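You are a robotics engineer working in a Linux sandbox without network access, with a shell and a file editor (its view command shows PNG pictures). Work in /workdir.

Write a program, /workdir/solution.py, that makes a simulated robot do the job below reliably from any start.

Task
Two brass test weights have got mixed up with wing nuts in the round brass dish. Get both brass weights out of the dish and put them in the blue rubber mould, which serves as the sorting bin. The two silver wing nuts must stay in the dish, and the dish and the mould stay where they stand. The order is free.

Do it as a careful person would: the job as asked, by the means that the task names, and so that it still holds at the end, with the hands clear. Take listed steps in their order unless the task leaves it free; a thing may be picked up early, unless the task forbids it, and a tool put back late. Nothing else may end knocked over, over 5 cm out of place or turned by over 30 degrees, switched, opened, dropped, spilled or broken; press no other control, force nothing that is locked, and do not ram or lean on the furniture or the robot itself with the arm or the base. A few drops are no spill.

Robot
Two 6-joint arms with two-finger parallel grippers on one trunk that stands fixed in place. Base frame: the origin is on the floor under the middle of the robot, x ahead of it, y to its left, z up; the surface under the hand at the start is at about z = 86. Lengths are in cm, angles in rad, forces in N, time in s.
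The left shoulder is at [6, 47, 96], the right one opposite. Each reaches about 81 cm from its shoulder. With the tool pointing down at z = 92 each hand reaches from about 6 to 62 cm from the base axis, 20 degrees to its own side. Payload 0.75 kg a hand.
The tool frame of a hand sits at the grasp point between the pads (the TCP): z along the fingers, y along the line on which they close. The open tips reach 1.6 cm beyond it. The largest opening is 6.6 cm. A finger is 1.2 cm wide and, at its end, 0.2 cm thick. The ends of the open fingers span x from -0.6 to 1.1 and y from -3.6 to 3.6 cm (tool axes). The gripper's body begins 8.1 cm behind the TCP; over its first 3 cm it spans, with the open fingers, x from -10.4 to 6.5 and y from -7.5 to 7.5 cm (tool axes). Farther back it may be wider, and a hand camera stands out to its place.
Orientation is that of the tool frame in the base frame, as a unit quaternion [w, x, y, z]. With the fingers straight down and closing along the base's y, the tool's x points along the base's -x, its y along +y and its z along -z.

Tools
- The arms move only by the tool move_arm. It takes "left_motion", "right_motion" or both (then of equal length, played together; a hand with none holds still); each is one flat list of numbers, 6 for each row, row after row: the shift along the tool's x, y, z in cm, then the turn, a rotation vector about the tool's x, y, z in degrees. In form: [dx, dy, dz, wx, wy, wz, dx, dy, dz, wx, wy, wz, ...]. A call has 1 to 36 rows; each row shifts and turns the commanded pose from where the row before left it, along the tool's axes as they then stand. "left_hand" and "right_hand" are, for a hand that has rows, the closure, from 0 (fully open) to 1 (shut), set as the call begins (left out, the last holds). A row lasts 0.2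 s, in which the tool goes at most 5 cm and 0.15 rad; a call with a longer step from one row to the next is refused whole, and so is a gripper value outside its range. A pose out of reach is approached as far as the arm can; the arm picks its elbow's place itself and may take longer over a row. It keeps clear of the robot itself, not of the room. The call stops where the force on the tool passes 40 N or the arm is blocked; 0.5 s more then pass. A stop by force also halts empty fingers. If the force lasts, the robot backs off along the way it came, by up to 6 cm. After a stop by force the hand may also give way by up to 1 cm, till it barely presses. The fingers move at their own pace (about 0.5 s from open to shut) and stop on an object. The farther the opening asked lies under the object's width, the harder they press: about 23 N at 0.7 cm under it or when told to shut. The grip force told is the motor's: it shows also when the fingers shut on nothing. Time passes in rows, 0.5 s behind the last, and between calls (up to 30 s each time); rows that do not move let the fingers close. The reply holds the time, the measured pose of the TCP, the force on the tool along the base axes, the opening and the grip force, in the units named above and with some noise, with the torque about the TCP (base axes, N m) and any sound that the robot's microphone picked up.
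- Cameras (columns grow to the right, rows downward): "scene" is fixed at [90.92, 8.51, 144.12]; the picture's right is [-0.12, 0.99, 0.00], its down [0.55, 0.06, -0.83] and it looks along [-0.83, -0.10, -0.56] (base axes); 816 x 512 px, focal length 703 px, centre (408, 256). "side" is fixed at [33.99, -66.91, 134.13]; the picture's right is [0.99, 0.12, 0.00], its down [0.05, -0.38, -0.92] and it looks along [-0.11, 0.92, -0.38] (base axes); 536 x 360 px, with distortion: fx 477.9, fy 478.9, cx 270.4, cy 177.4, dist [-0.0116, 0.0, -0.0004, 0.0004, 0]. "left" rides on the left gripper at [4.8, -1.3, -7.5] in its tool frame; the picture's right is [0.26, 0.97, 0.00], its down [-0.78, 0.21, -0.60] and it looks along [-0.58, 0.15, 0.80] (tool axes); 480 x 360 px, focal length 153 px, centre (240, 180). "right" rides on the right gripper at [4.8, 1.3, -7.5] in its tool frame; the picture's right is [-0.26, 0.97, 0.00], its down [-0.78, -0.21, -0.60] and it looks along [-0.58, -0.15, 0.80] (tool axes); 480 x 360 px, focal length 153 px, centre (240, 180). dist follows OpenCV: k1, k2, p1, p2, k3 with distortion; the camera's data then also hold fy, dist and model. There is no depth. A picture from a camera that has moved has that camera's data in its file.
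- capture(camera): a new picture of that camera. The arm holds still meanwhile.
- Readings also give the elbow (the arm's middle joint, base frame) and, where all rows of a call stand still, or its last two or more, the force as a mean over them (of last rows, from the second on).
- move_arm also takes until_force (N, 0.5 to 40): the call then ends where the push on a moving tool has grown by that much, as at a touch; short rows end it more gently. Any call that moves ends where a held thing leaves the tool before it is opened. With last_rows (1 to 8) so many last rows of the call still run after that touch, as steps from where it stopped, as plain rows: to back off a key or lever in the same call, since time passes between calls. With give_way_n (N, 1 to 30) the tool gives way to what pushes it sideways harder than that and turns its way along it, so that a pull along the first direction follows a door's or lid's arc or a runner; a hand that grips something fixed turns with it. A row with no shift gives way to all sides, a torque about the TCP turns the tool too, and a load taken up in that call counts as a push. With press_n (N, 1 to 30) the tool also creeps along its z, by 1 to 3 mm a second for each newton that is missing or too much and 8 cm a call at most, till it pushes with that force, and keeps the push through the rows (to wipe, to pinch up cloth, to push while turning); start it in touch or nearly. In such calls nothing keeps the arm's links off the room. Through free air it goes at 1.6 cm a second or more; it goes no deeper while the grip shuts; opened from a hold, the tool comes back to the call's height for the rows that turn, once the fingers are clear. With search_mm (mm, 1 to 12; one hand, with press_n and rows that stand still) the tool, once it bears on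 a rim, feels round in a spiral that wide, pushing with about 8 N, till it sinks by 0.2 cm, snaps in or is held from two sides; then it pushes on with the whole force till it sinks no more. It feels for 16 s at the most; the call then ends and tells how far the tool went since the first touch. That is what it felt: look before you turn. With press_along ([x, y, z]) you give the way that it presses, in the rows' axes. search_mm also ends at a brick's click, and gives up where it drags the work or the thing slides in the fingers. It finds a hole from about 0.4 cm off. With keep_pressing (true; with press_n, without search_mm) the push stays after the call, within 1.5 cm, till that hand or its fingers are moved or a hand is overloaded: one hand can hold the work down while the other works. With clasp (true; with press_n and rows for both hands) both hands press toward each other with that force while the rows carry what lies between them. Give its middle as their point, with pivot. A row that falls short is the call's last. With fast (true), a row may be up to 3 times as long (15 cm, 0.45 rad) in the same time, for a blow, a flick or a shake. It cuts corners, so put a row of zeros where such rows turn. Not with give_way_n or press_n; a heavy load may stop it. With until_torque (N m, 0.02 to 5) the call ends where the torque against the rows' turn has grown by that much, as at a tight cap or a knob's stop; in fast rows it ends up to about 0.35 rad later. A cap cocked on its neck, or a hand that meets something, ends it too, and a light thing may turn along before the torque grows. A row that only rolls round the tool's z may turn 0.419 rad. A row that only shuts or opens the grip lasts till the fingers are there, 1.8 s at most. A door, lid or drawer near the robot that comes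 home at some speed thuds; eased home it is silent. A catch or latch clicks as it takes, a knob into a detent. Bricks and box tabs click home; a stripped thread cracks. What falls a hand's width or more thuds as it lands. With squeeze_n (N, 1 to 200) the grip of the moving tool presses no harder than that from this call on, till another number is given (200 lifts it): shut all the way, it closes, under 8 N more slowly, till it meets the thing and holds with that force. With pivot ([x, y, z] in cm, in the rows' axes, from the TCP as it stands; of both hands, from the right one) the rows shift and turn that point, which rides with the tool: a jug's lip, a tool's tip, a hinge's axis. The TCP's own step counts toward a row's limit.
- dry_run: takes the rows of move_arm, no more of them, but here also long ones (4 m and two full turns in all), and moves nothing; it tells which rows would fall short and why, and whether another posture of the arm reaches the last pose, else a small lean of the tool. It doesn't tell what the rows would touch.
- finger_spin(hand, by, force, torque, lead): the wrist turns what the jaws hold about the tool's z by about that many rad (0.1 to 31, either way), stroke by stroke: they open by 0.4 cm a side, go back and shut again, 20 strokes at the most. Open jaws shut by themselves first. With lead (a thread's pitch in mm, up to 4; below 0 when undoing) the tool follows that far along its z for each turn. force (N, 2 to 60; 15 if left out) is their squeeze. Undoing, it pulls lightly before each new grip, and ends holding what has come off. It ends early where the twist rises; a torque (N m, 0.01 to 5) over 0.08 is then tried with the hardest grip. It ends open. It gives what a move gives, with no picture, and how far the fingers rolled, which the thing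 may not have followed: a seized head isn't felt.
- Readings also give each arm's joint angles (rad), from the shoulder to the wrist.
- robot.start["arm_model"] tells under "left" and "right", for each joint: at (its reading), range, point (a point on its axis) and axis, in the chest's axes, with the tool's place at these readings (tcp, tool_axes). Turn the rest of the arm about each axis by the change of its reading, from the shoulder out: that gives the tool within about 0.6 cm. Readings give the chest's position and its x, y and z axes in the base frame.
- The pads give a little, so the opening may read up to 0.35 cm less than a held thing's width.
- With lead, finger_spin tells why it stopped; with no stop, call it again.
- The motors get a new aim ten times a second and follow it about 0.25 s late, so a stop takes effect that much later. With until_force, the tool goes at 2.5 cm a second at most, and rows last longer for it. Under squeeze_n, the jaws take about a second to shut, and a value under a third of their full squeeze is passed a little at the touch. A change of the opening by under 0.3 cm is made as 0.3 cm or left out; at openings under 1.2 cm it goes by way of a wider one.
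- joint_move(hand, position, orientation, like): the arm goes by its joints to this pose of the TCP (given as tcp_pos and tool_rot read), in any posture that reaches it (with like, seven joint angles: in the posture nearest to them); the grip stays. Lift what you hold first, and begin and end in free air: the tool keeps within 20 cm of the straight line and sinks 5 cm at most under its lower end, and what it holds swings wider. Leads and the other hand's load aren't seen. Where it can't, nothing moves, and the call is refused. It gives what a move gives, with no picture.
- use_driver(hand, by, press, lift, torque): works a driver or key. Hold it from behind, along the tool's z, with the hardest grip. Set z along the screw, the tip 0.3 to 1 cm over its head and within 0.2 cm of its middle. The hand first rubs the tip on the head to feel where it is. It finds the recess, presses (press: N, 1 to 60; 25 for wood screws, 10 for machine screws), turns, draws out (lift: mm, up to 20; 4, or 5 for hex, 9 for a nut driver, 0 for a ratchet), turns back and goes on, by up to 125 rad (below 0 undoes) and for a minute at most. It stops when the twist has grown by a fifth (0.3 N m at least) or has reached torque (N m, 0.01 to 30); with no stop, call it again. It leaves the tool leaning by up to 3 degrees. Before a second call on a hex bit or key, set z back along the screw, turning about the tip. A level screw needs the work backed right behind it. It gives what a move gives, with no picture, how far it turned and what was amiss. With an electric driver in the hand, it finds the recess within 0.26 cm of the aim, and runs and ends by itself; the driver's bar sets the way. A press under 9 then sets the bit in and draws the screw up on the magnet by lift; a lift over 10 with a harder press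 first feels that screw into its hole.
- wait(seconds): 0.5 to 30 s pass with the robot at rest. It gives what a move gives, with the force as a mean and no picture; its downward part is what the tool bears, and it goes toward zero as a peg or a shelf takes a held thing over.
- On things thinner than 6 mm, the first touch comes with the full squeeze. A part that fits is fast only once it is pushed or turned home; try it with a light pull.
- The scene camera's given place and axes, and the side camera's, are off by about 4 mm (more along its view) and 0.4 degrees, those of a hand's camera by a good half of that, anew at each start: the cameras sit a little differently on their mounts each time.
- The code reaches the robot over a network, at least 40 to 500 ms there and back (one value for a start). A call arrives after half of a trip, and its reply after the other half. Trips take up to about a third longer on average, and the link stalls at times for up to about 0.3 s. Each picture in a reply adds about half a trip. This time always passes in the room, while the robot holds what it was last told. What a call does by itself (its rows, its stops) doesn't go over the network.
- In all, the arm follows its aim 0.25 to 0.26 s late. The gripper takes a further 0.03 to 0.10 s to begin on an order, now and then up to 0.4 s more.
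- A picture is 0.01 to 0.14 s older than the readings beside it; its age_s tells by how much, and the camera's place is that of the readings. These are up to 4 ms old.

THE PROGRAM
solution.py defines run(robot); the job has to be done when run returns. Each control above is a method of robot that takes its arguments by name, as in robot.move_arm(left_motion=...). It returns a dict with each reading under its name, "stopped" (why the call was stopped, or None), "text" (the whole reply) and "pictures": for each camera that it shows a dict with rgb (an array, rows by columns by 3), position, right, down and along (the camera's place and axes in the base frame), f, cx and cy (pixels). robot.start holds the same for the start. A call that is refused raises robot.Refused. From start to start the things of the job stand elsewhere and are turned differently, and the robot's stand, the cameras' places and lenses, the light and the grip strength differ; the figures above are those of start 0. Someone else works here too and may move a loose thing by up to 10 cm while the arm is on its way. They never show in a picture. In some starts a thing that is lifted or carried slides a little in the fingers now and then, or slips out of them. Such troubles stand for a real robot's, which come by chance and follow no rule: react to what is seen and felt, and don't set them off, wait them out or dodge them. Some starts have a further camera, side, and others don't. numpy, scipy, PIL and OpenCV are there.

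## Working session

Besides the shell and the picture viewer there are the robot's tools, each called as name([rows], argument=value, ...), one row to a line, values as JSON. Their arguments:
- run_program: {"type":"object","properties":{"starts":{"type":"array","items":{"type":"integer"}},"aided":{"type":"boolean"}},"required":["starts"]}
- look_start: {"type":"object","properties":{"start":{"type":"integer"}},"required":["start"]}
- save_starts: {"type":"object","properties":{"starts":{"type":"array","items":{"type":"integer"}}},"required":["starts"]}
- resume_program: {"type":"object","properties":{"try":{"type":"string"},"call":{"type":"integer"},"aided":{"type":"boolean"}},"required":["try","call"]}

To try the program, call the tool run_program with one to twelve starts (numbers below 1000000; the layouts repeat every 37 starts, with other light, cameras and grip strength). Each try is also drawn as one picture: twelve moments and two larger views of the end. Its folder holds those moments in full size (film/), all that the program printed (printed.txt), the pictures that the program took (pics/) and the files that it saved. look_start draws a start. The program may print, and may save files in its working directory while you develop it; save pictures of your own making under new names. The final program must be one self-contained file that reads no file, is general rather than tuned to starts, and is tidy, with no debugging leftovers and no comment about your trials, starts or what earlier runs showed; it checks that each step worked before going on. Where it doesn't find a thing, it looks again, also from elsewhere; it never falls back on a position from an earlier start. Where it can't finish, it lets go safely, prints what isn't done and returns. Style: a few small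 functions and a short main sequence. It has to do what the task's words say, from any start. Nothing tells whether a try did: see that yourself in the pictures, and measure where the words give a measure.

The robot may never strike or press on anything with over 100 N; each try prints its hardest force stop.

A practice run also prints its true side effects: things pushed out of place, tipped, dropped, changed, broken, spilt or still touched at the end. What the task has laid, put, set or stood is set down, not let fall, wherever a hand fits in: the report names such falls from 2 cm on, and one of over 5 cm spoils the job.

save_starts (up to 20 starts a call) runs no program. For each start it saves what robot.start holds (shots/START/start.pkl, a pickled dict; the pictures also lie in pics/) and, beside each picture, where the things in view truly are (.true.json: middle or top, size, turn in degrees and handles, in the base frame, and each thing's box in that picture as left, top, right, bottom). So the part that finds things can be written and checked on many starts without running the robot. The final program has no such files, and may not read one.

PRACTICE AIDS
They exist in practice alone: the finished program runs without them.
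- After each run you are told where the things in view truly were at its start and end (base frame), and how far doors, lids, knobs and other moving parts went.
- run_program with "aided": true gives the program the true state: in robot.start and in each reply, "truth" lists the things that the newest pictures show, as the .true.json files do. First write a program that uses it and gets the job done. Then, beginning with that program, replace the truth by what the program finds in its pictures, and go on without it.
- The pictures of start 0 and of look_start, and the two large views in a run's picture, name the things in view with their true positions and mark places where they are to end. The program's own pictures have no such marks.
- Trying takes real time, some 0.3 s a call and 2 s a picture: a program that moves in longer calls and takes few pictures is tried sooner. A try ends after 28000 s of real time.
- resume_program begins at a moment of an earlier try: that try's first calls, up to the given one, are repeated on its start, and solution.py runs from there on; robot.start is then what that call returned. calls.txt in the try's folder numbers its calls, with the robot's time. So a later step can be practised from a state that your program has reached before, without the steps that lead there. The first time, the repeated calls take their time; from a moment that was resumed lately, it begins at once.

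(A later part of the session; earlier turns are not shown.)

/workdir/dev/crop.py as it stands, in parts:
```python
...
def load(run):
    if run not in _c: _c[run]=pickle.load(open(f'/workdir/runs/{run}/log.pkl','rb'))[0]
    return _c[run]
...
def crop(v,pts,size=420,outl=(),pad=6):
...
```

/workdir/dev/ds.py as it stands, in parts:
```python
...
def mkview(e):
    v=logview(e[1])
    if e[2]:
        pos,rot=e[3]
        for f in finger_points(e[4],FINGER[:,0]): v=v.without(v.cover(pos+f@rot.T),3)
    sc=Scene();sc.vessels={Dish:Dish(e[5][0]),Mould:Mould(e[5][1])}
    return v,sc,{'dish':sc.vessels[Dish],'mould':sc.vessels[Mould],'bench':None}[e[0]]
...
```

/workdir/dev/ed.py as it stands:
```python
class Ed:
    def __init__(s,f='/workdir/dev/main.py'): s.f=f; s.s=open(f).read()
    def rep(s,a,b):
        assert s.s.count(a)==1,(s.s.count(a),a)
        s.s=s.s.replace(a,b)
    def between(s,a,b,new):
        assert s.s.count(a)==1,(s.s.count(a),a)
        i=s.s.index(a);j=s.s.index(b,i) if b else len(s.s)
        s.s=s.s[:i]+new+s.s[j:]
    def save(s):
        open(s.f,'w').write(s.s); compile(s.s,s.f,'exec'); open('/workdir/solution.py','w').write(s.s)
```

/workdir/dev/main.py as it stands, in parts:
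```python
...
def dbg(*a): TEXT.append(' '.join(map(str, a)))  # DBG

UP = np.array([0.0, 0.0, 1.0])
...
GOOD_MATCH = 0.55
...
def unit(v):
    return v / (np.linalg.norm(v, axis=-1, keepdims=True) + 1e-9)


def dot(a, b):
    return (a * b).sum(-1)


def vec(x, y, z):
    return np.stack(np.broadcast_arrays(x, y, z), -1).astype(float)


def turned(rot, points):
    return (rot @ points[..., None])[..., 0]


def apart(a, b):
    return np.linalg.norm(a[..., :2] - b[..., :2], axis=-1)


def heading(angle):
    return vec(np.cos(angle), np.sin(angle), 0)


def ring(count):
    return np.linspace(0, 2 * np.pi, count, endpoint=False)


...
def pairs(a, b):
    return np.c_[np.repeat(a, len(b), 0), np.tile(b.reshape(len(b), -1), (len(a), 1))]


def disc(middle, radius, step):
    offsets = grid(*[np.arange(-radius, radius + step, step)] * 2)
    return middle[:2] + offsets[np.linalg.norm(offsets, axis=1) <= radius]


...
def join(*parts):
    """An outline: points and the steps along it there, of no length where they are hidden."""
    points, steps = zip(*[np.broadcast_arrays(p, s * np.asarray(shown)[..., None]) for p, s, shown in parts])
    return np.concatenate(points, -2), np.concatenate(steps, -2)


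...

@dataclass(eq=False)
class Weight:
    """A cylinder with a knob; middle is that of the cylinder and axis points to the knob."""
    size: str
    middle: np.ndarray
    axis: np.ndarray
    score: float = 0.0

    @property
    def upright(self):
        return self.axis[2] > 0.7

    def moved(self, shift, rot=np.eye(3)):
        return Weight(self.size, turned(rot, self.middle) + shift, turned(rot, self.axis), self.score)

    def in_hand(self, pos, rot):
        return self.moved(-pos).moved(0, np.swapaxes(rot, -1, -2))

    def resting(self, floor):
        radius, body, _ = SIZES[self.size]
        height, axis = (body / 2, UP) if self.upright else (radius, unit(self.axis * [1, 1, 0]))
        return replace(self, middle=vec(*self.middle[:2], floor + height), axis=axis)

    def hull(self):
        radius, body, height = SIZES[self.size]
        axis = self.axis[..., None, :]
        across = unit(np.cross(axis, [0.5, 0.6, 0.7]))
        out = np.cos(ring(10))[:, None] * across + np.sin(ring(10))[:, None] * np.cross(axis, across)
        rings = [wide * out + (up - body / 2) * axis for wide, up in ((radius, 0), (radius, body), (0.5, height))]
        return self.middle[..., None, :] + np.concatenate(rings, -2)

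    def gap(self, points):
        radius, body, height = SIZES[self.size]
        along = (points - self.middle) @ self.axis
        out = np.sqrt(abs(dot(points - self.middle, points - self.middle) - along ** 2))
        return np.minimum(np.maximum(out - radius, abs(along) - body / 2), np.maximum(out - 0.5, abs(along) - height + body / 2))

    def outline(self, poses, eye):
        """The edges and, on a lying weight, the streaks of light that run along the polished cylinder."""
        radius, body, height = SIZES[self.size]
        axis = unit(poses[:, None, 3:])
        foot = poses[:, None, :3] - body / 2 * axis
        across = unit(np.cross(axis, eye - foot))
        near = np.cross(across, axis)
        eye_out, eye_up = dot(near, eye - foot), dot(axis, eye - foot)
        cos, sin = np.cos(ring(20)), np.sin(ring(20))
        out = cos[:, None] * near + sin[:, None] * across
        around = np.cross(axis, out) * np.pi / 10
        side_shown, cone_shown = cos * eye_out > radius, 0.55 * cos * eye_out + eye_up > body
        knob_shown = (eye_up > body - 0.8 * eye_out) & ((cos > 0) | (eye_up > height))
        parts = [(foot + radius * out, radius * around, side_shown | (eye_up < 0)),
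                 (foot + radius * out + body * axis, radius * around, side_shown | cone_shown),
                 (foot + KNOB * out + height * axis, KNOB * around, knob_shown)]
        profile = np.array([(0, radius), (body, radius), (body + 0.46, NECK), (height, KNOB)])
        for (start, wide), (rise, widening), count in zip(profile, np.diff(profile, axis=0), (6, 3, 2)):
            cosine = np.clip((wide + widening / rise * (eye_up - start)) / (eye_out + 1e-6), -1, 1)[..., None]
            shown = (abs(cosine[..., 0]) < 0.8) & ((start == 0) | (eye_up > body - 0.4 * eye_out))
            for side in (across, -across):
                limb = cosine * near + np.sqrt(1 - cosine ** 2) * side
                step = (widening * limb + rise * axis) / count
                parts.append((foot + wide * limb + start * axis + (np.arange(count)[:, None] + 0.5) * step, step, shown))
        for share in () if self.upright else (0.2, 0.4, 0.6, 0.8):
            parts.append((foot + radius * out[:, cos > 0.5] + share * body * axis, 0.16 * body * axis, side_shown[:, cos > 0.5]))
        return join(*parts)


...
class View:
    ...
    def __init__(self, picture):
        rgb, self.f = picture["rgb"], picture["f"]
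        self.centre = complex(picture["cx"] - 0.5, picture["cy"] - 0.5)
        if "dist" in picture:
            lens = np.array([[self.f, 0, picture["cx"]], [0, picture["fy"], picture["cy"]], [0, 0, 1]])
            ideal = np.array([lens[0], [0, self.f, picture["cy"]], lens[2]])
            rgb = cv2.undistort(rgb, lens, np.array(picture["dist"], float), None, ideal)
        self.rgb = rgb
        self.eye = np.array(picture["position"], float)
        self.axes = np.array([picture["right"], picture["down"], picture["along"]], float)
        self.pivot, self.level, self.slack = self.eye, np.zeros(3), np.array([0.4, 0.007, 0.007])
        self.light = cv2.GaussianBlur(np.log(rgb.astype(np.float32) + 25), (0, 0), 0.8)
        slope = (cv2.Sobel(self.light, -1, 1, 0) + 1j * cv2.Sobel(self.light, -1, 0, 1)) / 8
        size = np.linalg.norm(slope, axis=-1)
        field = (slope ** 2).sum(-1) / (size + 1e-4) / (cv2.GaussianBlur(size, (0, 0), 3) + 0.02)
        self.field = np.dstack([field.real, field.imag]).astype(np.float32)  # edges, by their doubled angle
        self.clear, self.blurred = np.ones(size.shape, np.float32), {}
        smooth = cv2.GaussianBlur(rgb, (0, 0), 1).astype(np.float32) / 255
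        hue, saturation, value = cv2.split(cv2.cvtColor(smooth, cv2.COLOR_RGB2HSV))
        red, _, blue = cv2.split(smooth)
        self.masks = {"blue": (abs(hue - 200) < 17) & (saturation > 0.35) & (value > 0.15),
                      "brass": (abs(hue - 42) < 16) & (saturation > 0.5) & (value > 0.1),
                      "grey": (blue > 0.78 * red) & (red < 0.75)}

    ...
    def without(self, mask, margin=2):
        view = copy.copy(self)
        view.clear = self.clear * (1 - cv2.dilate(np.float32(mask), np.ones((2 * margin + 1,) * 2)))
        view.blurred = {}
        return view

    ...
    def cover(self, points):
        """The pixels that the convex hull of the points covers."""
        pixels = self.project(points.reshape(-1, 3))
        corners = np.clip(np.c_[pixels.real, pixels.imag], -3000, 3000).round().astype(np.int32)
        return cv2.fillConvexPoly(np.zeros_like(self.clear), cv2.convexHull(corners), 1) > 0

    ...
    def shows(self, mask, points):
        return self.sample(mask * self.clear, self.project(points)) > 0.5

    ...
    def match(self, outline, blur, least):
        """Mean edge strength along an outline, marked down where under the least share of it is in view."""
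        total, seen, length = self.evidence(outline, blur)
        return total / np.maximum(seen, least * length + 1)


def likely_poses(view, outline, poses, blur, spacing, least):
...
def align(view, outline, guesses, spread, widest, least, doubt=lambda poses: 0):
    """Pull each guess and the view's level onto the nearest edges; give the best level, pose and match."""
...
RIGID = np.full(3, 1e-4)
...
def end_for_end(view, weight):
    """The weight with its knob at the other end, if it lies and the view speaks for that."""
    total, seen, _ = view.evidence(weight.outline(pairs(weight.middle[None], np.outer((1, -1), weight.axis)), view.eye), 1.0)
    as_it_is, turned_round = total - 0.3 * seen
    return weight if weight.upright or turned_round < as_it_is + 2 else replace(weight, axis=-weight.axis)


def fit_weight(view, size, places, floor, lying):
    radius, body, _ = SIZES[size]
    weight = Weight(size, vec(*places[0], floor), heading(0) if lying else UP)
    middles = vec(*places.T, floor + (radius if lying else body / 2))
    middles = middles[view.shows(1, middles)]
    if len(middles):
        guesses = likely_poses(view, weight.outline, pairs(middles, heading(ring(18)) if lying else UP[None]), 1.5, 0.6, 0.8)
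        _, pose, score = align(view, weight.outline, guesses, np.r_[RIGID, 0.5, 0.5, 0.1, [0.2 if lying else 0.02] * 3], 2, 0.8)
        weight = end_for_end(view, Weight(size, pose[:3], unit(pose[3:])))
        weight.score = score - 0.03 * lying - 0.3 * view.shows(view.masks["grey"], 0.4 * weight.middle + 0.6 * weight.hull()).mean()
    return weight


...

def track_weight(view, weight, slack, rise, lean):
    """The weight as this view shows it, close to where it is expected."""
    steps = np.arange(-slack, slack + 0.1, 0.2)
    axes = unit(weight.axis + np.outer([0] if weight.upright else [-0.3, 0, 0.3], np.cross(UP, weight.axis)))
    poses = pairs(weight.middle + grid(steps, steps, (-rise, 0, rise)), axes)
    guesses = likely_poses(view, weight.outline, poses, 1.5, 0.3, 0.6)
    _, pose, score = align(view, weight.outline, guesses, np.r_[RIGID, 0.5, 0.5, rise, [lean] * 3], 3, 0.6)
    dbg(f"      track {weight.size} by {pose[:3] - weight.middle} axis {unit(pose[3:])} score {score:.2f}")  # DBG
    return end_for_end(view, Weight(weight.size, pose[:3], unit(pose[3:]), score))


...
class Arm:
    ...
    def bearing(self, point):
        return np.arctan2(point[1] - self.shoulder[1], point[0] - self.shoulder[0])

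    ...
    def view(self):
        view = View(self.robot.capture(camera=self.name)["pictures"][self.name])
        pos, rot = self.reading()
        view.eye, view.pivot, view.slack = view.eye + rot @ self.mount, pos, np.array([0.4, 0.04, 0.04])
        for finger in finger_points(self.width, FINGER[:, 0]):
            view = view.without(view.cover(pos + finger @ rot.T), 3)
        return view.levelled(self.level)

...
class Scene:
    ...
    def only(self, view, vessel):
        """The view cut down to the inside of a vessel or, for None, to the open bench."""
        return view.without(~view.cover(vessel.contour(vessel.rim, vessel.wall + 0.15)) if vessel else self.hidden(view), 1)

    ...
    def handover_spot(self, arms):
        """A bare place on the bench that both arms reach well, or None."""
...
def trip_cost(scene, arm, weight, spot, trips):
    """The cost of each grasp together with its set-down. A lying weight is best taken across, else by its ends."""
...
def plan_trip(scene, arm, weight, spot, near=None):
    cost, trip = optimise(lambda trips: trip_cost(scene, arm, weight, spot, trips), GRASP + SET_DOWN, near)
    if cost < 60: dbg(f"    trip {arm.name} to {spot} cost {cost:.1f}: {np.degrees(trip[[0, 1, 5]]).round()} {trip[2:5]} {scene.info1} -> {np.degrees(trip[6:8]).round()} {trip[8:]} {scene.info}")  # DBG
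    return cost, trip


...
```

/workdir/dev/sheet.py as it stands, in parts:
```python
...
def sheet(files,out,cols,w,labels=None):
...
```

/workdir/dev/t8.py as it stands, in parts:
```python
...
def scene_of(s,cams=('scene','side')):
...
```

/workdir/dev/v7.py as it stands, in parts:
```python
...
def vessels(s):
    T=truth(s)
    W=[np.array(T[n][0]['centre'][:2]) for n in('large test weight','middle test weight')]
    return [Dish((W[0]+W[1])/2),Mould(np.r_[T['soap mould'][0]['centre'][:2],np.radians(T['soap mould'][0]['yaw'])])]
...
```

```bash
cd /workdir/dev; python3 - <<'E'
from ed import Ed
e=Ed()
e.rep("for route in routes) > 8 else None","for route in routes) > 10 else None")
e.rep("routes.append((cost + 4 + min(","routes.append((cost + 6 + min(")
e.save()
E
cat > t23.py <<'E'
from t8 import *
import re
from multiprocessing import Pool
def one(s):
    sc,arms=scene_of(s,('scene',));d=sc.vessels[Dish];spot=sc.handover_spot(arms)
    near=min(arms,key=lambda a:apart(a.shoulder,d.middle))
    o=f'{s:2d} r{apart(near.shoulder,d.middle):.0f}'
    sc.nuts=sc.nuts[:0]
    for mode in ('tang','radial','up'):
      o+='\n  '+mode[:4].ljust(4)
      for a in ring(8):
        out=heading(near.bearing(d.middle)+a)
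        if mode=='tang': w=Weight('large',d.middle+4.9*out,np.cross(UP,out)).resting(d.floor)
        elif mode=='radial': w=Weight('large',d.middle+4.2*out,unit(out+np.cross(UP,out))).resting(d.floor)
        else: w=Weight('large',d.middle+4.7*out,UP).resting(d.floor)
        sc.weights={'large':w}
        c,trip,arm=min([(*plan_trip(sc,a,w,spot),a) for a in arms],key=lambda r:r[0])
        trip_cost(sc,arm,w,spot,trip[None])
        o+=f" |{arm.name[0]}{c:3.0f} g{float(re.match(r'gap (.*?) ',sc.info1)[1]):4.1f} r{0 if mode=='up' else np.degrees(trip[5]):3.0f}"
    return o
if __name__=='__main__': print(*Pool(2).map(one,[22,14,3,4,2,7]),sep='\n')
E
time python3 t23.py
```

```text
22 r47
  tang |r  7 g 0.5 r  2 |r  9 g 0.3 r -2 |r 10 g 0.5 r  1 |r 14 g 0.3 r -2 |r  9 g 0.3 r -1 |r 12 g 0.3 r -2 |r  9 g 0.2 r  1 |r  8 g 0.4 r  0
  radi |r  7 g 0.3 r-23 |r  7 g 0.3 r-18 |r 14 g 0.2 r 24 |r 10 g 0.3 r 23 |r 12 g 0.3 r 22 |r  7 g 0.3 r-15 |r  8 g 0.3 r-15 |r  6 g 0.3 r-14
  up   |r  2 g 0.7 r  0 |r  5 g 0.4 r  0 |r  4 g 0.5 r  0 |r 11 g 0.6 r  0 |r  6 g 0.6 r  0 |r  8 g 0.2 r  0 |r  5 g 0.7 r  0 |r  3 g 0.6 r  0
14 r46
  tang |r  7 g 0.5 r  1 |r  7 g 0.6 r  1 |r  9 g 0.4 r  5 |r  9 g 0.3 r -2 |r  9 g 0.3 r -2 |r  9 g 0.3 r -2 |r  8 g 0.3 r -0 |r  7 g 0.5 r  1
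  radi |r  6 g 0.4 r-17 |r  6 g 0.3 r-17 |r 12 g 0.3 r 21 |r 11 g 0.3 r 22 |r 10 g 0.3 r 21 |r  7 g 0.3 r-22 |r  6 g 0.3 r-18 |r  6 g 0.3 r-17
  up   |r  2 g 0.7 r  0 |r  2 g 0.7 r  0 |r  5 g 0.7 r  0 |r  7 g 0.7 r  0 |r  7 g 0.7 r  0 |r  7 g 0.7 r  0 |r  5 g 0.7 r  0 |r  2 g 0.7 r  0
 3 r53
  tang |r  7 g 0.5 r  1 |r  7 g 0.5 r  1 |r  7 g 0.5 r  1 |r 13 g 0.3 r -1 |r 10 g 0.3 r -0 |r 11 g 0.3 r -2 |r  7 g 0.5 r  1 |r  7 g 0.5 r  1
  radi |r  6 g 0.3 r-18 |r  6 g 0.3 r-16 |r 13 g 0.3 r 24 |r 11 g 0.3 r 24 |r 11 g 0.2 r 24 |r  6 g 0.3 r-15 |r  6 g 0.3 r-16 |r  6 g 0.4 r-17
  up   |r  2 g 0.7 r  0 |r  2 g 0.7 r  0 |r  3 g 0.7 r  0 |r  9 g 0.1 r  0 |r  8 g 0.6 r  0 |r  8 g 0.2 r  0 |r  3 g 0.7 r  0 |r  2 g 0.7 r  0
 4 r62
  tang |r  7 g 0.5 r  1 |r  8 g 0.4 r  0 |r 18 g-0.2 r 29 |r 30 g-0.5 r 26 |r 30 g-0.6 r -0 |l 29 g-0.5 r-34 |l 15 g-0.1 r -0 |r  7 g 0.5 r  2
  radi |r  6 g 0.4 r-16 |r  8 g 0.3 r-23 |r 10 g 0.2 r 24 |r 12 g 0.2 r 24 |r 23 g-0.4 r 17 |l 19 g-0.2 r-12 |r  9 g 0.2 r-10 |r  6 g 0.3 r-16
  up   |r  2 g 0.7 r  0 |r  3 g 0.6 r  0 |r 11 g 0.1 r  0 |r 20 g-0.3 r  0 |r 16 g-0.1 r  0 |r 20 g-0.3 r  0 |r  9 g 0.2 r  0 |r  3 g 0.7 r  0
 2 r62
  tang |r  7 g 0.5 r  2 |r  7 g 0.5 r  1 |r 18 g-0.2 r 29 |r 29 g-0.5 r 26 |r 28 g-0.6 r -0 |r 29 g-0.5 r-26 |r 17 g-0.2 r-29 |r  7 g 0.5 r  2
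  radi |r  6 g 0.4 r-16 |r  7 g 0.3 r 22 |r  7 g 0.3 r 24 |r 10 g 0.2 r 24 |r 23 g-0.3 r 16 |r 25 g-0.6 r  4 |r  9 g 0.2 r-11 |r  6 g 0.4 r-16
  up   |r  2 g 0.7 r  0 |r  3 g 0.7 r  0 |r 10 g 0.2 r  0 |r 18 g-0.3 r  0 |r 14 g-0.1 r  0 |r 19 g-0.3 r  0 |r  8 g 0.2 r  0 |r  3 g 0.7 r  0
 7 r63
  tang |r  8 g 0.5 r  0 |r  9 g 0.3 r -2 |r 20 g-0.2 r 29 |r 35 g-0.7 r 23 |r 33 g-0.7 r -3 |r 34 g-0.6 r-25 |r 19 g-0.2 r-30 |r  8 g 0.5 r  2
  radi |r  8 g 0.3 r-22 |r  9 g 0.3 r-25 |r 13 g 0.2 r 25 |r 16 g 0.0 r 20 |r 29 g-0.6 r 11 |r 34 g-0.8 r  8 |r 13 g 0.0 r -8 |r  7 g 0.3 r-14
  up   |r  3 g 0.7 r  0 |r  5 g 0.4 r  0 |r 13 g 0.1 r  0 |r 25 g-0.5 r  0 |r 17 g-0.2 r  0 |r 28 g-0.5 r  0 |r 12 g 0.0 r  0 |r  4 g 0.6 r  0
real	1m42.127s
user	3m18.169s
sys	0m3.601s
```

```bash
cd /workdir/dev; cat > t24.py <<'E'
from ds import *
items=pickle.load(open('ds.pkl','rb'));ims=[];L=[]
C=[]
for name,e,labs in items:
    if e[0]!='dish' or not e[2]: continue
    v,sc,ves=mkview(e);u=sc.only(v,ves)
    g=ndimage.binary_closing(ndimage.binary_opening(u.masks['grey']*u.clear,np.ones((2,2))),iterations=3)
    lab,n=ndimage.label(g)
    for k in range(1,n+1):
        r,c=np.nonzero(lab==k)
        C.append((len(r),name,v,r.mean(),c.mean()))
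C.sort(key=lambda c:-c[0])
for n,name,v,r,c in C[:54:3]:
    k=4;M=np.array([[k,0,140-k*c],[0,k,140-k*r]]);ims.append(cv2.warpAffine(v.rgb[:,:,::-1].copy(),M,(280,280),flags=cv2.INTER_CUBIC));L.append(name)
sheet(ims,'a.png',6,280,L)
E
python3 t24.py
```

```text
(no output)
```

View /workdir/dev/a.png

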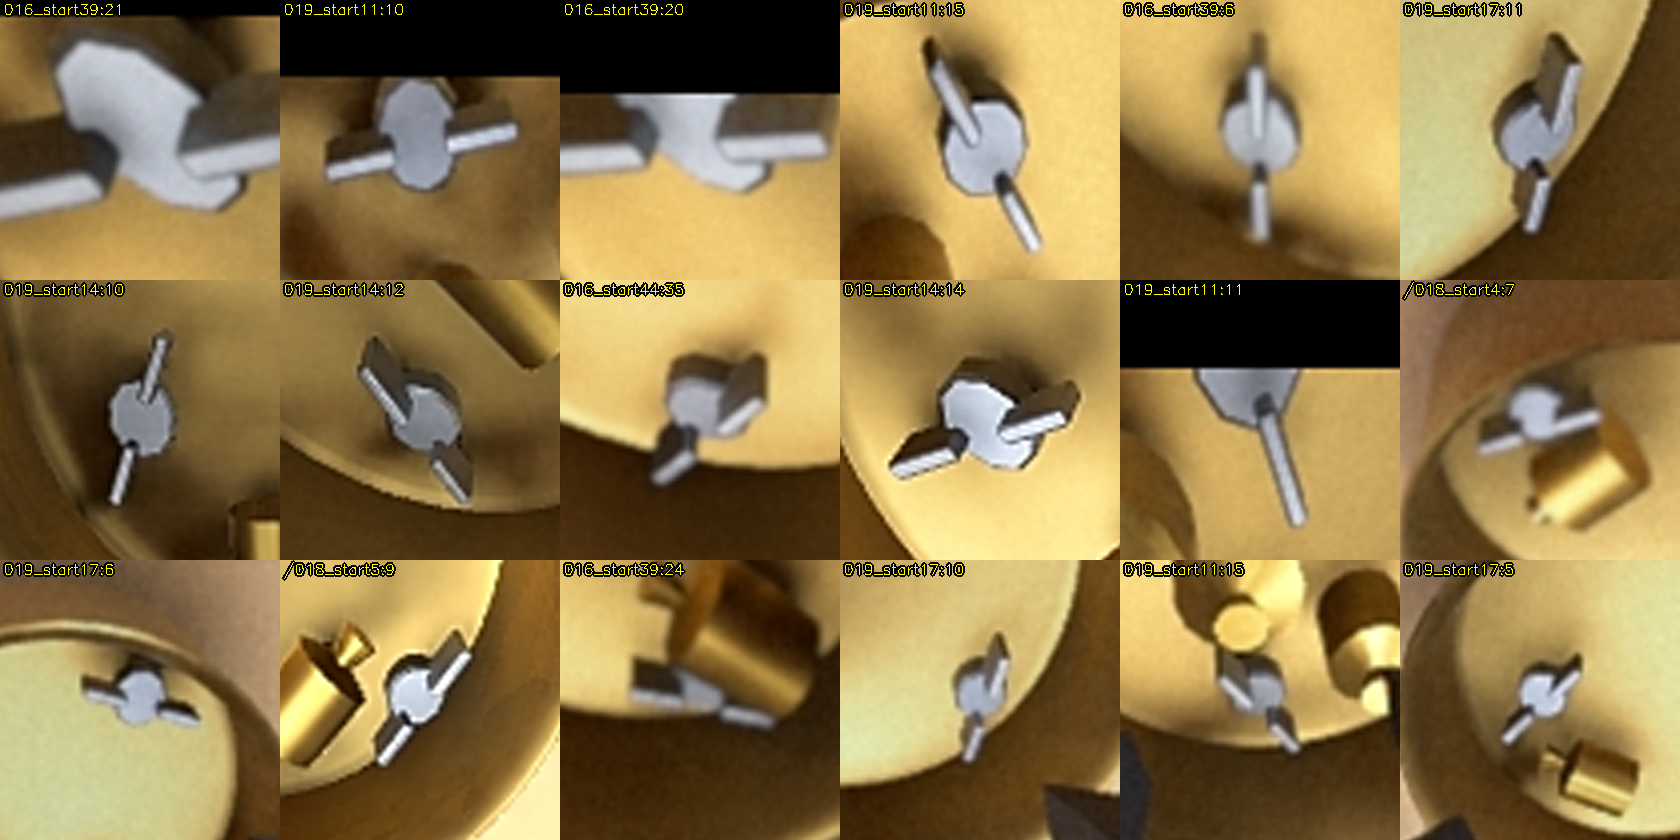

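```bash
cd /workdir/dev; cat > t25.py <<'E'
# fit the nut's shape
from ds import *
items=[it for it in pickle.load(open('ds.pkl','rb')) if it[1][0]=='dish' and it[1][2]]
def outline(p):
  def f(poses, eye):
    r,h,r0,a0,z0,a1,z1,t=p.values()
    along=unit(poses[:,None,3:]);across=np.cross(UP,along);foot=poses[:,None,:3]-0.8*UP
    cos,sin=np.cos(ring(16))[:,None],np.sin(ring(16))[:,None]
    out=cos*along+sin*across;around=np.cross(UP,out)*np.pi/8
    parts=[(foot+h*UP+r*out,r*around,abs(sin[:,0])>.5),(foot+r0*out,r0*around,dot(out,unit(eye-foot))>.2)]
    for w in (along,-along):
        step=((a1-a0)*w+(z1-z0)*UP)/4
        for s in (t,-t): parts.append((foot+a0*w+z0*UP+s*across+(np.arange(4)[:,None]+.5)*step,step,True))
    return join(*parts)
  return f
p=dict(r=.68,h=.8,r0=.8,a0=.5,z0=1.3,a1=1.55,z1=1.7,t=.13)
D=[]
for name,e,labs in items[::3]:
    v,sc,ves=mkview(e);u=sc.only(v,ves)
    for k in range(2):
        m=vec(*disc(ves.middle,5.6,.25).T,87.2);m=m[u.shows(u.masks['grey'],m)]
        if not len(m): break
        g=likely_poses(u,outline(p),pairs(m,heading(ring(12)/2)),1.0,.5,.8)
        _,pose,s=align(u,outline(p),g,np.r_[RIGID,.5,.5,.05,.2,.2,.01],2,.8)
        if s>.6:D.append((u,pose,s))
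        u=u.without(u.cover(pose[:3]+vec(*disc(np.zeros(2),2,.5).T,.5)))
print(len(D),np.round([d[2] for d in D],2))
def total(p): return np.mean([align(u,outline(p),np.r_[q[:2],87.2,q[3:]][None],np.r_[RIGID,.5,.5,.02,.2,.2,.01],2,.8)[2] for u,q,_ in D[::2]])
best=total(p);print(best)
for step in (.1,.06,.04,.03):
    for k in ('r','h','r0','z0','z1','t'):
        for s in (-step,step):
            q=dict(p);q[k]+=s*(.4 if k=='t' else 1);t=total(q)
            if t>best: best,p=t,q;break
    print(round(best,3),{k:round(x,2) for k,x in p.items()})
ims=[]
for u,q,_ in D[::3][:16]:
    _,q,s=align(u,outline(p),q[None],np.r_[RIGID,.5,.5,.02,.2,.2,.01],2,.8);o=outline(p)(q[None],u.eye)
    ims.append(crop(u,o[0][0],200,[(o,(0,0,255))],8))
sheet(ims,'a.png',8,200,['']*len(ims))
E
time python3 t25.py
```

```text
41 [0.83 0.77 0.82 0.79 0.95 0.81 0.69 0.88 0.97 0.87 0.85 0.82 0.85 0.62 0.84 0.74 0.92 0.8  0.72 0.68 0.82 0.75 0.89 0.71 0.87 0.87 0.9  0.87 0.65 1.06 0.9  0.66 0.84 0.77 0.87 0.64 0.88 0.65 0.63
 0.7  0.61]
0.8260503708251741
0.879 {'r': 0.68, 'h': 0.8, 'r0': 0.7, 'a0': 0.5, 'z0': 1.4, 'a1': 1.55, 'z1': 1.6, 't': 0.09}
0.906 {'r': 0.68, 'h': 0.86, 'r0': 0.76, 'a0': 0.5, 'z0': 1.46, 'a1': 1.55, 'z1': 1.54, 't': 0.07}
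0.919 {'r': 0.68, 'h': 0.9, 'r0': 0.72, 'a0': 0.5, 'z0': 1.5, 'a1': 1.55, 'z1': 1.5, 't': 0.05}
0.923 {'r': 0.68, 'h': 0.9, 'r0': 0.72, 'a0': 0.5, 'z0': 1.5, 'a1': 1.55, 'z1': 1.53, 't': 0.04}
real	0m21.217s
user	0m21.139s
sys	0m0.253s
```

View /workdir/dev/a.png

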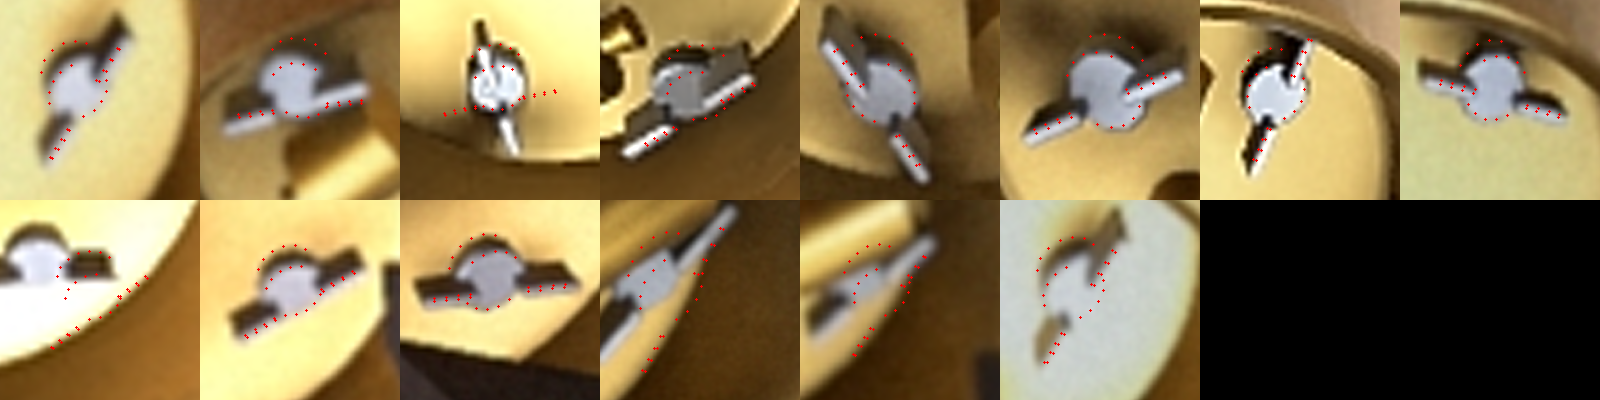

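```bash
cd /workdir/dev; python3 - <<'E'
from ed import Ed
e=Ed()
e.between("@dataclass(eq=False)\nclass Weight:","    def resting(self, floor):",'''@dataclass(eq=False)
class Thing:
    size: str
    middle: np.ndarray
    axis: np.ndarray
    score: float = 0.0

    @property
    def upright(self):
        return self.axis[2] > 0.7

    def moved(self, shift, rot=np.eye(3)):
        return replace(self, middle=turned(rot, self.middle) + shift, axis=turned(rot, self.axis))

    def in_hand(self, pos, rot):
        return self.moved(-pos).moved(0, np.swapaxes(rot, -1, -2))


class Nut(Thing):
    """A hub with two wings; middle is the top of the hub and axis runs along the wings."""
    hub, height = 0.7, 0.85
    wing = np.array([(0.5, 0.55), (1.55, 0.8), (1.75, -0.1), (0.8, -0.35)])  # corners, along the axis and up

    def resting(self, floor):
        return replace(self, middle=vec(*self.middle[:2], floor + self.height), axis=unit(self.axis * [1, 1, 0]))

    def hull(self):
        foot = self.hub * heading(ring(8)) - self.height * UP
        return self.middle + np.r_[foot, self.wing @ [self.axis, UP], self.wing @ [-self.axis, UP]]

    def gap(self, points):
        along, across, up = np.moveaxis((points - self.middle) @ np.transpose([self.axis, np.cross(UP, self.axis), UP]), -1, 0)
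        wings = np.maximum(np.hypot(np.maximum(abs(along) - 1.65, 0), across) - 0.1, up - 0.85)
        return np.minimum(wings, np.maximum(np.hypot(along, across) - 0.8, up))

    def doubt(self, view, poses):
        """How far the top faces lack the colour of silver."""
        along, up = np.array([(-1.4, -0.9, 0, 0, 0.9, 1.4), (0.75, 0.65, 0, 0, 0.65, 0.75)])[..., None]
        return 0.6 * view.shows(~view.masks["silver"], poses[:, None, :3] + along * unit(poses[:, None, 3:]) + up * UP).mean(1)

    def outline(self, poses, eye):
        middle, axis = poses[:, None, :3], unit(poses[:, None, 3:])
        across = np.cross(UP, axis)
        out = np.cos(ring(16))[:, None] * axis + np.sin(ring(16))[:, None] * across
        top, around = middle + self.hub * out, self.hub * np.cross(UP, out) * np.pi / 8
        parts = [(top, around, abs(dot(out, across)) > 0.5), (top - self.height * UP, around, dot(out, unit(eye - top)) > 0.2)]
        near = 0.1 * np.sign(dot(across, eye - middle))[..., None] * across
        for way in (axis, -axis):
            corners = [middle + along * way + up * UP for along, up in self.wing]
            for i, face in ((0, near), (0, -near), (1, near), (2, near)):
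                step = (corners[i + 1] - corners[i]) / 3
                parts.append((corners[i] + face + np.arange(0.5, 3)[:, None] * step, step, True))
        return join(*parts)


class Weight(Thing):
    """A cylinder with a knob; middle is that of the cylinder and axis points to the knob."""

''')
e.rep('''    def outline(self, poses, eye):
        """The edges and, on a lying''','''    def doubt(self, view, poses):
        """How far the body has the colour of a nut."""
        inside = poses[:, None, :3] + 0.7 * np.r_[np.eye(3), -np.eye(3)]
        return 0.3 * view.shows(view.masks["grey"], inside).mean(1) + 0.03 * (not self.upright)

    def outline(self, poses, eye):
        """The edges and, on a lying''')
e.rep('''"grey": (blue > 0.78 * red) & (red < 0.75)}''','''"grey": (blue > 0.78 * red) & (red < 0.75),
                      "silver": ndimage.binary_dilation(rgb[..., 2] > 0.85 * rgb[..., 0], iterations=2)}''')
e.between("def fit_weight(view, size,","def track_weight",'''def fit(view, model, places, floor):
    """The best pose at any of the places for a thing that stands or lies as the model does."""
    middles = vec(*places.T, model.resting(floor).middle[2])
    poses = pairs(middles[view.shows(1, middles)], UP[None] if model.upright else heading(ring(18)))
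    poses = poses[model.doubt(view, poses) < 0.25]
    if not len(poses):
        return model
    guesses = likely_poses(view, model.outline, poses, 1.5, 0.6, 0.8)
    spread = np.r_[RIGID, 0.5, 0.5, 0.1, [0.02] * 3 if model.upright else [0.2, 0.2, 0.03]]
    _, pose, score = align(view, model.outline, guesses, spread, 2, 0.8, lambda poses: model.doubt(view, poses))
    return end_for_end(view, replace(model, middle=pose[:3], axis=unit(pose[3:]), score=score))


def find_things(view, models, places, floor):
    """The things that are at any of the places, the clearest first, and of each size one at most."""
    fits = [fit(view, model, places, floor) for model in models]
    best = max(fits, key=lambda thing: thing.score, default=None)
    if best and best.score > 0.3: dbg("      found", [round(float(w.score), 2) for w in fits], best.size, best.middle, best.axis)  # DBG
    if not best or best.score < GOOD_MATCH:
        return []
    others = [model for model in models if model.size != best.size]
    return [best] + find_things(view.without(view.cover(best.hull())), others, places, floor)


def find_weights(view, sizes, places, floor):
    return find_things(view, [Weight(size, UP, axis) for size in sizes for axis in (UP, heading(0))], places, floor)


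''')
e.save()
E
cat > t26.py <<'E'
from ds import *
import main,time
from multiprocessing import Pool
main.GOOD_MATCH=0.3
items=[it for it in pickle.load(open('ds.pkl','rb')) if it[1][0]=='dish' and it[1][2]]
def one(it):
    name,e,labs=it
    v,sc,ves=mkview(e);u=sc.only(v,ves)
    N=find_things(u,[Nut(k,UP,heading(0)) for k in 'abc'],disc(ves.middle,5.7,.33),ves.floor)
    return name,N,ves
t=time.time();R=Pool(2).map(one,items);print((time.time()-t)*2/len(R))
last=None
for name,N,ves in R:
    if name.split(':')[0]!=last: print('\n'+name,end=' ')
    last=name.split(':')[0]
    print('|',' '.join(f"{(n.middle-ves.middle)[0]:.0f},{(n.middle-ves.middle)[1]:.0f}:{np.degrees(np.arctan(n.axis[1]/n.axis[0])):.0f}/{n.score*100:.0f}" for n in sorted(N,key=lambda n:n.middle[1])),end=' ')
E
python3 t26.py; python3 t22.py | cut -c1-400
```

```text
0.365340772940188

/018_start4:4 | 2,-3:-1/56 -3,2:1/84 | 3,-3:0/65 -3,2:2/88 | 3,-3:2/43 -3,2:2/64 | 3,-3:-6/72 -3,2:2/85 | -3,2:0/56 | 3,-3:-6/80 -3,2:2/68 | 3,-3:-4/52 | 3,-3:-3/63 -3,2:4/81 
/018_start5:3 | 2,-3:-3/68 | 2,-3:-15/86 -3,4:24/78 | 2,-3:-7/69 -3,4:41/51 | 2,-3:-17/80 -3,5:24/75 | 2,-3:-7/46 -4,4:39/49 | 2,-3:-5/94 -3,4:39/82 | -3,4:37/71 | 2,-3:-2/74 | 2,-3:-18/41 |  | 2,-3:-4/71 -4,4:26/72 
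019_start10:4 | 3,-2:-1/46 -3,2:2/70 | 3,-2:2/68 -3,2:2/81 | -3,2:3/60 | 2,-2:2/69 -3,2:2/85 4,3:80/34 |  | -3,2:4/59 | 3,-2:-1/47 -3,2:2/50 | -3,2:-1/47 
019_start11:4 | 3,-3:1/58 -2,2:0/76 | 3,-3:1/70 -3,2:1/93 | 2,-3:-8/74 -3,2:-1/61 | 2,-3:-1/86 | 2,-3:-0/41 -2,3:0/61 | 3,-2:-0/88 -2,2:1/93 | 2,-3:-0/73 -2,3:-2/65 | 2,-3:1/69 -2,2:-1/74 | 3,-3:0/51 -2,3:-1/95 | 3,-2:-3/78 -2,2:-1/92 | 2,-3:1/68 -3,3:-2/84 
019_start14:4 | 3,-3:0/70 -2,4:-36/80 | 3,-2:-0/83 -2,4:-37/74 | 3,-3:-1/52 -2,4:-37/96 | 3,-3:-1/90 -2,4:-37/74 | 2,-2:15/44 -2,4:-38/85 | 3,-3:0/109 -2,4:-38/87 | 3,-3:-3/82 -2,4:-37/116 | 2,-2:1/80 -2,3:-35/31 | 2,-3:-3/61 -3,4:-40/77 | 2,-2:2/62 -3,4:-35/79 | -2,4:-41/76 
019_start17:4 | 2,-3:-5/63 -3,3:61/54 | 2,-3:-2/71 -3,3:61/56 | 2,-3:-5/44 -3,3:61/72 | 2,-3:1/67 -3,3:64/62 -4,4:41/32 | 2,-3:-4/53 -3,3:58/45 | 2,-3:-0/69 -3,3:65/63 | 2,-3:-4/75 -3,3:63/72 | 2,-3:-3/73 -3,3:61/52 
019_start18:4 | 3,-2:-44/62 5,2:-61/43 -2,3:-3/84 | 3,-2:-42/67 -2,3:-3/88 | 3,-2:-43/44 5,-1:80/32 -2,3:-4/69 | 3,-2:-40/72 -2,3:-2/86 -4,3:44/47 | 3,-2:-41/33 0,-1:-18/42 -2,3:-3/48 | 4,-2:-42/70 -2,3:-4/92 2,5:-21/36 | 3,-2:-46/59 -2,3:-4/97 4,3:-40/30 | 3,-2:-40/53 -2,2:-14/34 -1,5:-22/31 
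/019_start8:4 | 3,-2:3/63 -3,2:3/87 | 3,-2:1/80 -3,2:5/90 | 3,-2:1/63 -3,2:1/51 | 3,-2:-1/87 -3,2:4/85 | 3,-2:15/57 -3,2:1/43 | 3,-2:5/98 -3,2:2/98 | 3,-2:4/79 -3,2:4/110 | 3,-2:4/106 -3,2:4/96 
016_start44:15 | 2,-3:-6/33 1,4:36/33 | 2,-3:-3/82 1,4:38/56 | 2,-3:61/77 1,4:28/34 | 2,-3:61/91 1,4:37/53 | 2,-3:59/61 1,4:27/36 | 2,-3:59/69 1,4:27/61 | 1,4:26/59 
016_start39:5 | 2,-2:-4/60 -1,5:-22/58 | 3,-2:1/76 -1,5:2/46 | 3,-2:2/57 -1,5:-18/55 | 3,-2:2/60 -1,5:-18/48 | 3,-2:-4/62 -1,5:-21/54 | 3,-2:0/64 -1,5:-19/61 | 3,-2:-2/69 -1,5:-17/40 | 2,-2:-4/63 -1,5:-21/56 
016_start6:0 | 2,-3:-1/56 -2,3:-4/86 
016_start9:0 | 2,-3:-2/58 -2,3:-3/86 
016_start13:0 | 2,-3:-4/52 -2,3:-3/77 
016_start33:0 | 3,-2:-1/71 -3,2:1/92 
016_start35:0 | 2,-3:-5/58 -2,3:-4/83 
016_start27:0 | 2,-3:-1/48 -3,-0:-22/32 -2,2:-1/77 
016_start12:0 |  
016_start47:0 | 2,-2:-3/52 -3,2:1/77 
016_start32:0 | 2,-2:-3/46 -1,-0:3/36 -3,2:1/73 
016_start21:0 | 3,-2:0/61 -2,2:-1/90 time 0.7538107467420173
HAND
 upright 77 pct [0.58 0.72 0.72 0.8  0.88 0.94] flips 0
 lying 82 pct [0.   0.61 0.62 0.68 0.74 0.79] flips 2
  flips ['_start5:10l', '_start5:12l']
  low [('_8:11', 's', 1.0, 0.0), ('39:21', 'l', 1.0, 0.53), ('39:25', 'l', 1.0, 0.54)]
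  false [('_8:11', 'lL', 0.3, 0.63), ('_8:15', 'sU', 3.0, 0.51), ('18:13', 'sU', 2.0, 0.5), ('44:17', 'lL', 2.5, 0.46), ('_8:8', 'sL', 5.1, 0.46), ('_8:13', 'sU', 2.9, 0.44), ('_8:6', 'sL', 5.3, 0.43), ('18:4', 'sU', 2.4, 0.43), ('_8:14', 'sL', 2.8, 0.42), ('_4:13', 'sL', 3.0, 0.41), ('_4:5', 'sL', 3.1, 0.4), ('18:14', 'sU', 6.3, 0.4)]
FIXED
 upright 4 pct [0.44 0.5  0.56 0.75 0.87 0.9 ] flips 0
 lying 8 pct [0.43 0.5  0.57 0.68 0.72 0.74] flips 2
  flips ['_start5:2s', '_start8:0l']
  low [('11:2', 's', 0.8, 0.44), ('17:0', 's', 0.7, 0.43)]
  false [('_8:2', 'sL', 4.8, 0.41), ('18:2', 'lL', 5.6, 0.4), ('_8:2', 'lL', 5.4, 0.36), ('_4:2', 'sL', 4.1, 0.36), ('11:2', 'lL', 3.4, 0.35), ('_8:0', 'sL', 5.5, 0.34), ('18:2', 'sL', 5.2, 0.34), ('14:2', 'lL', 2.7, 0.33), ('10:0', 'lU', 7.4, 0.3), ('_5:2', 'lL', 3.1, 0.3)]
```

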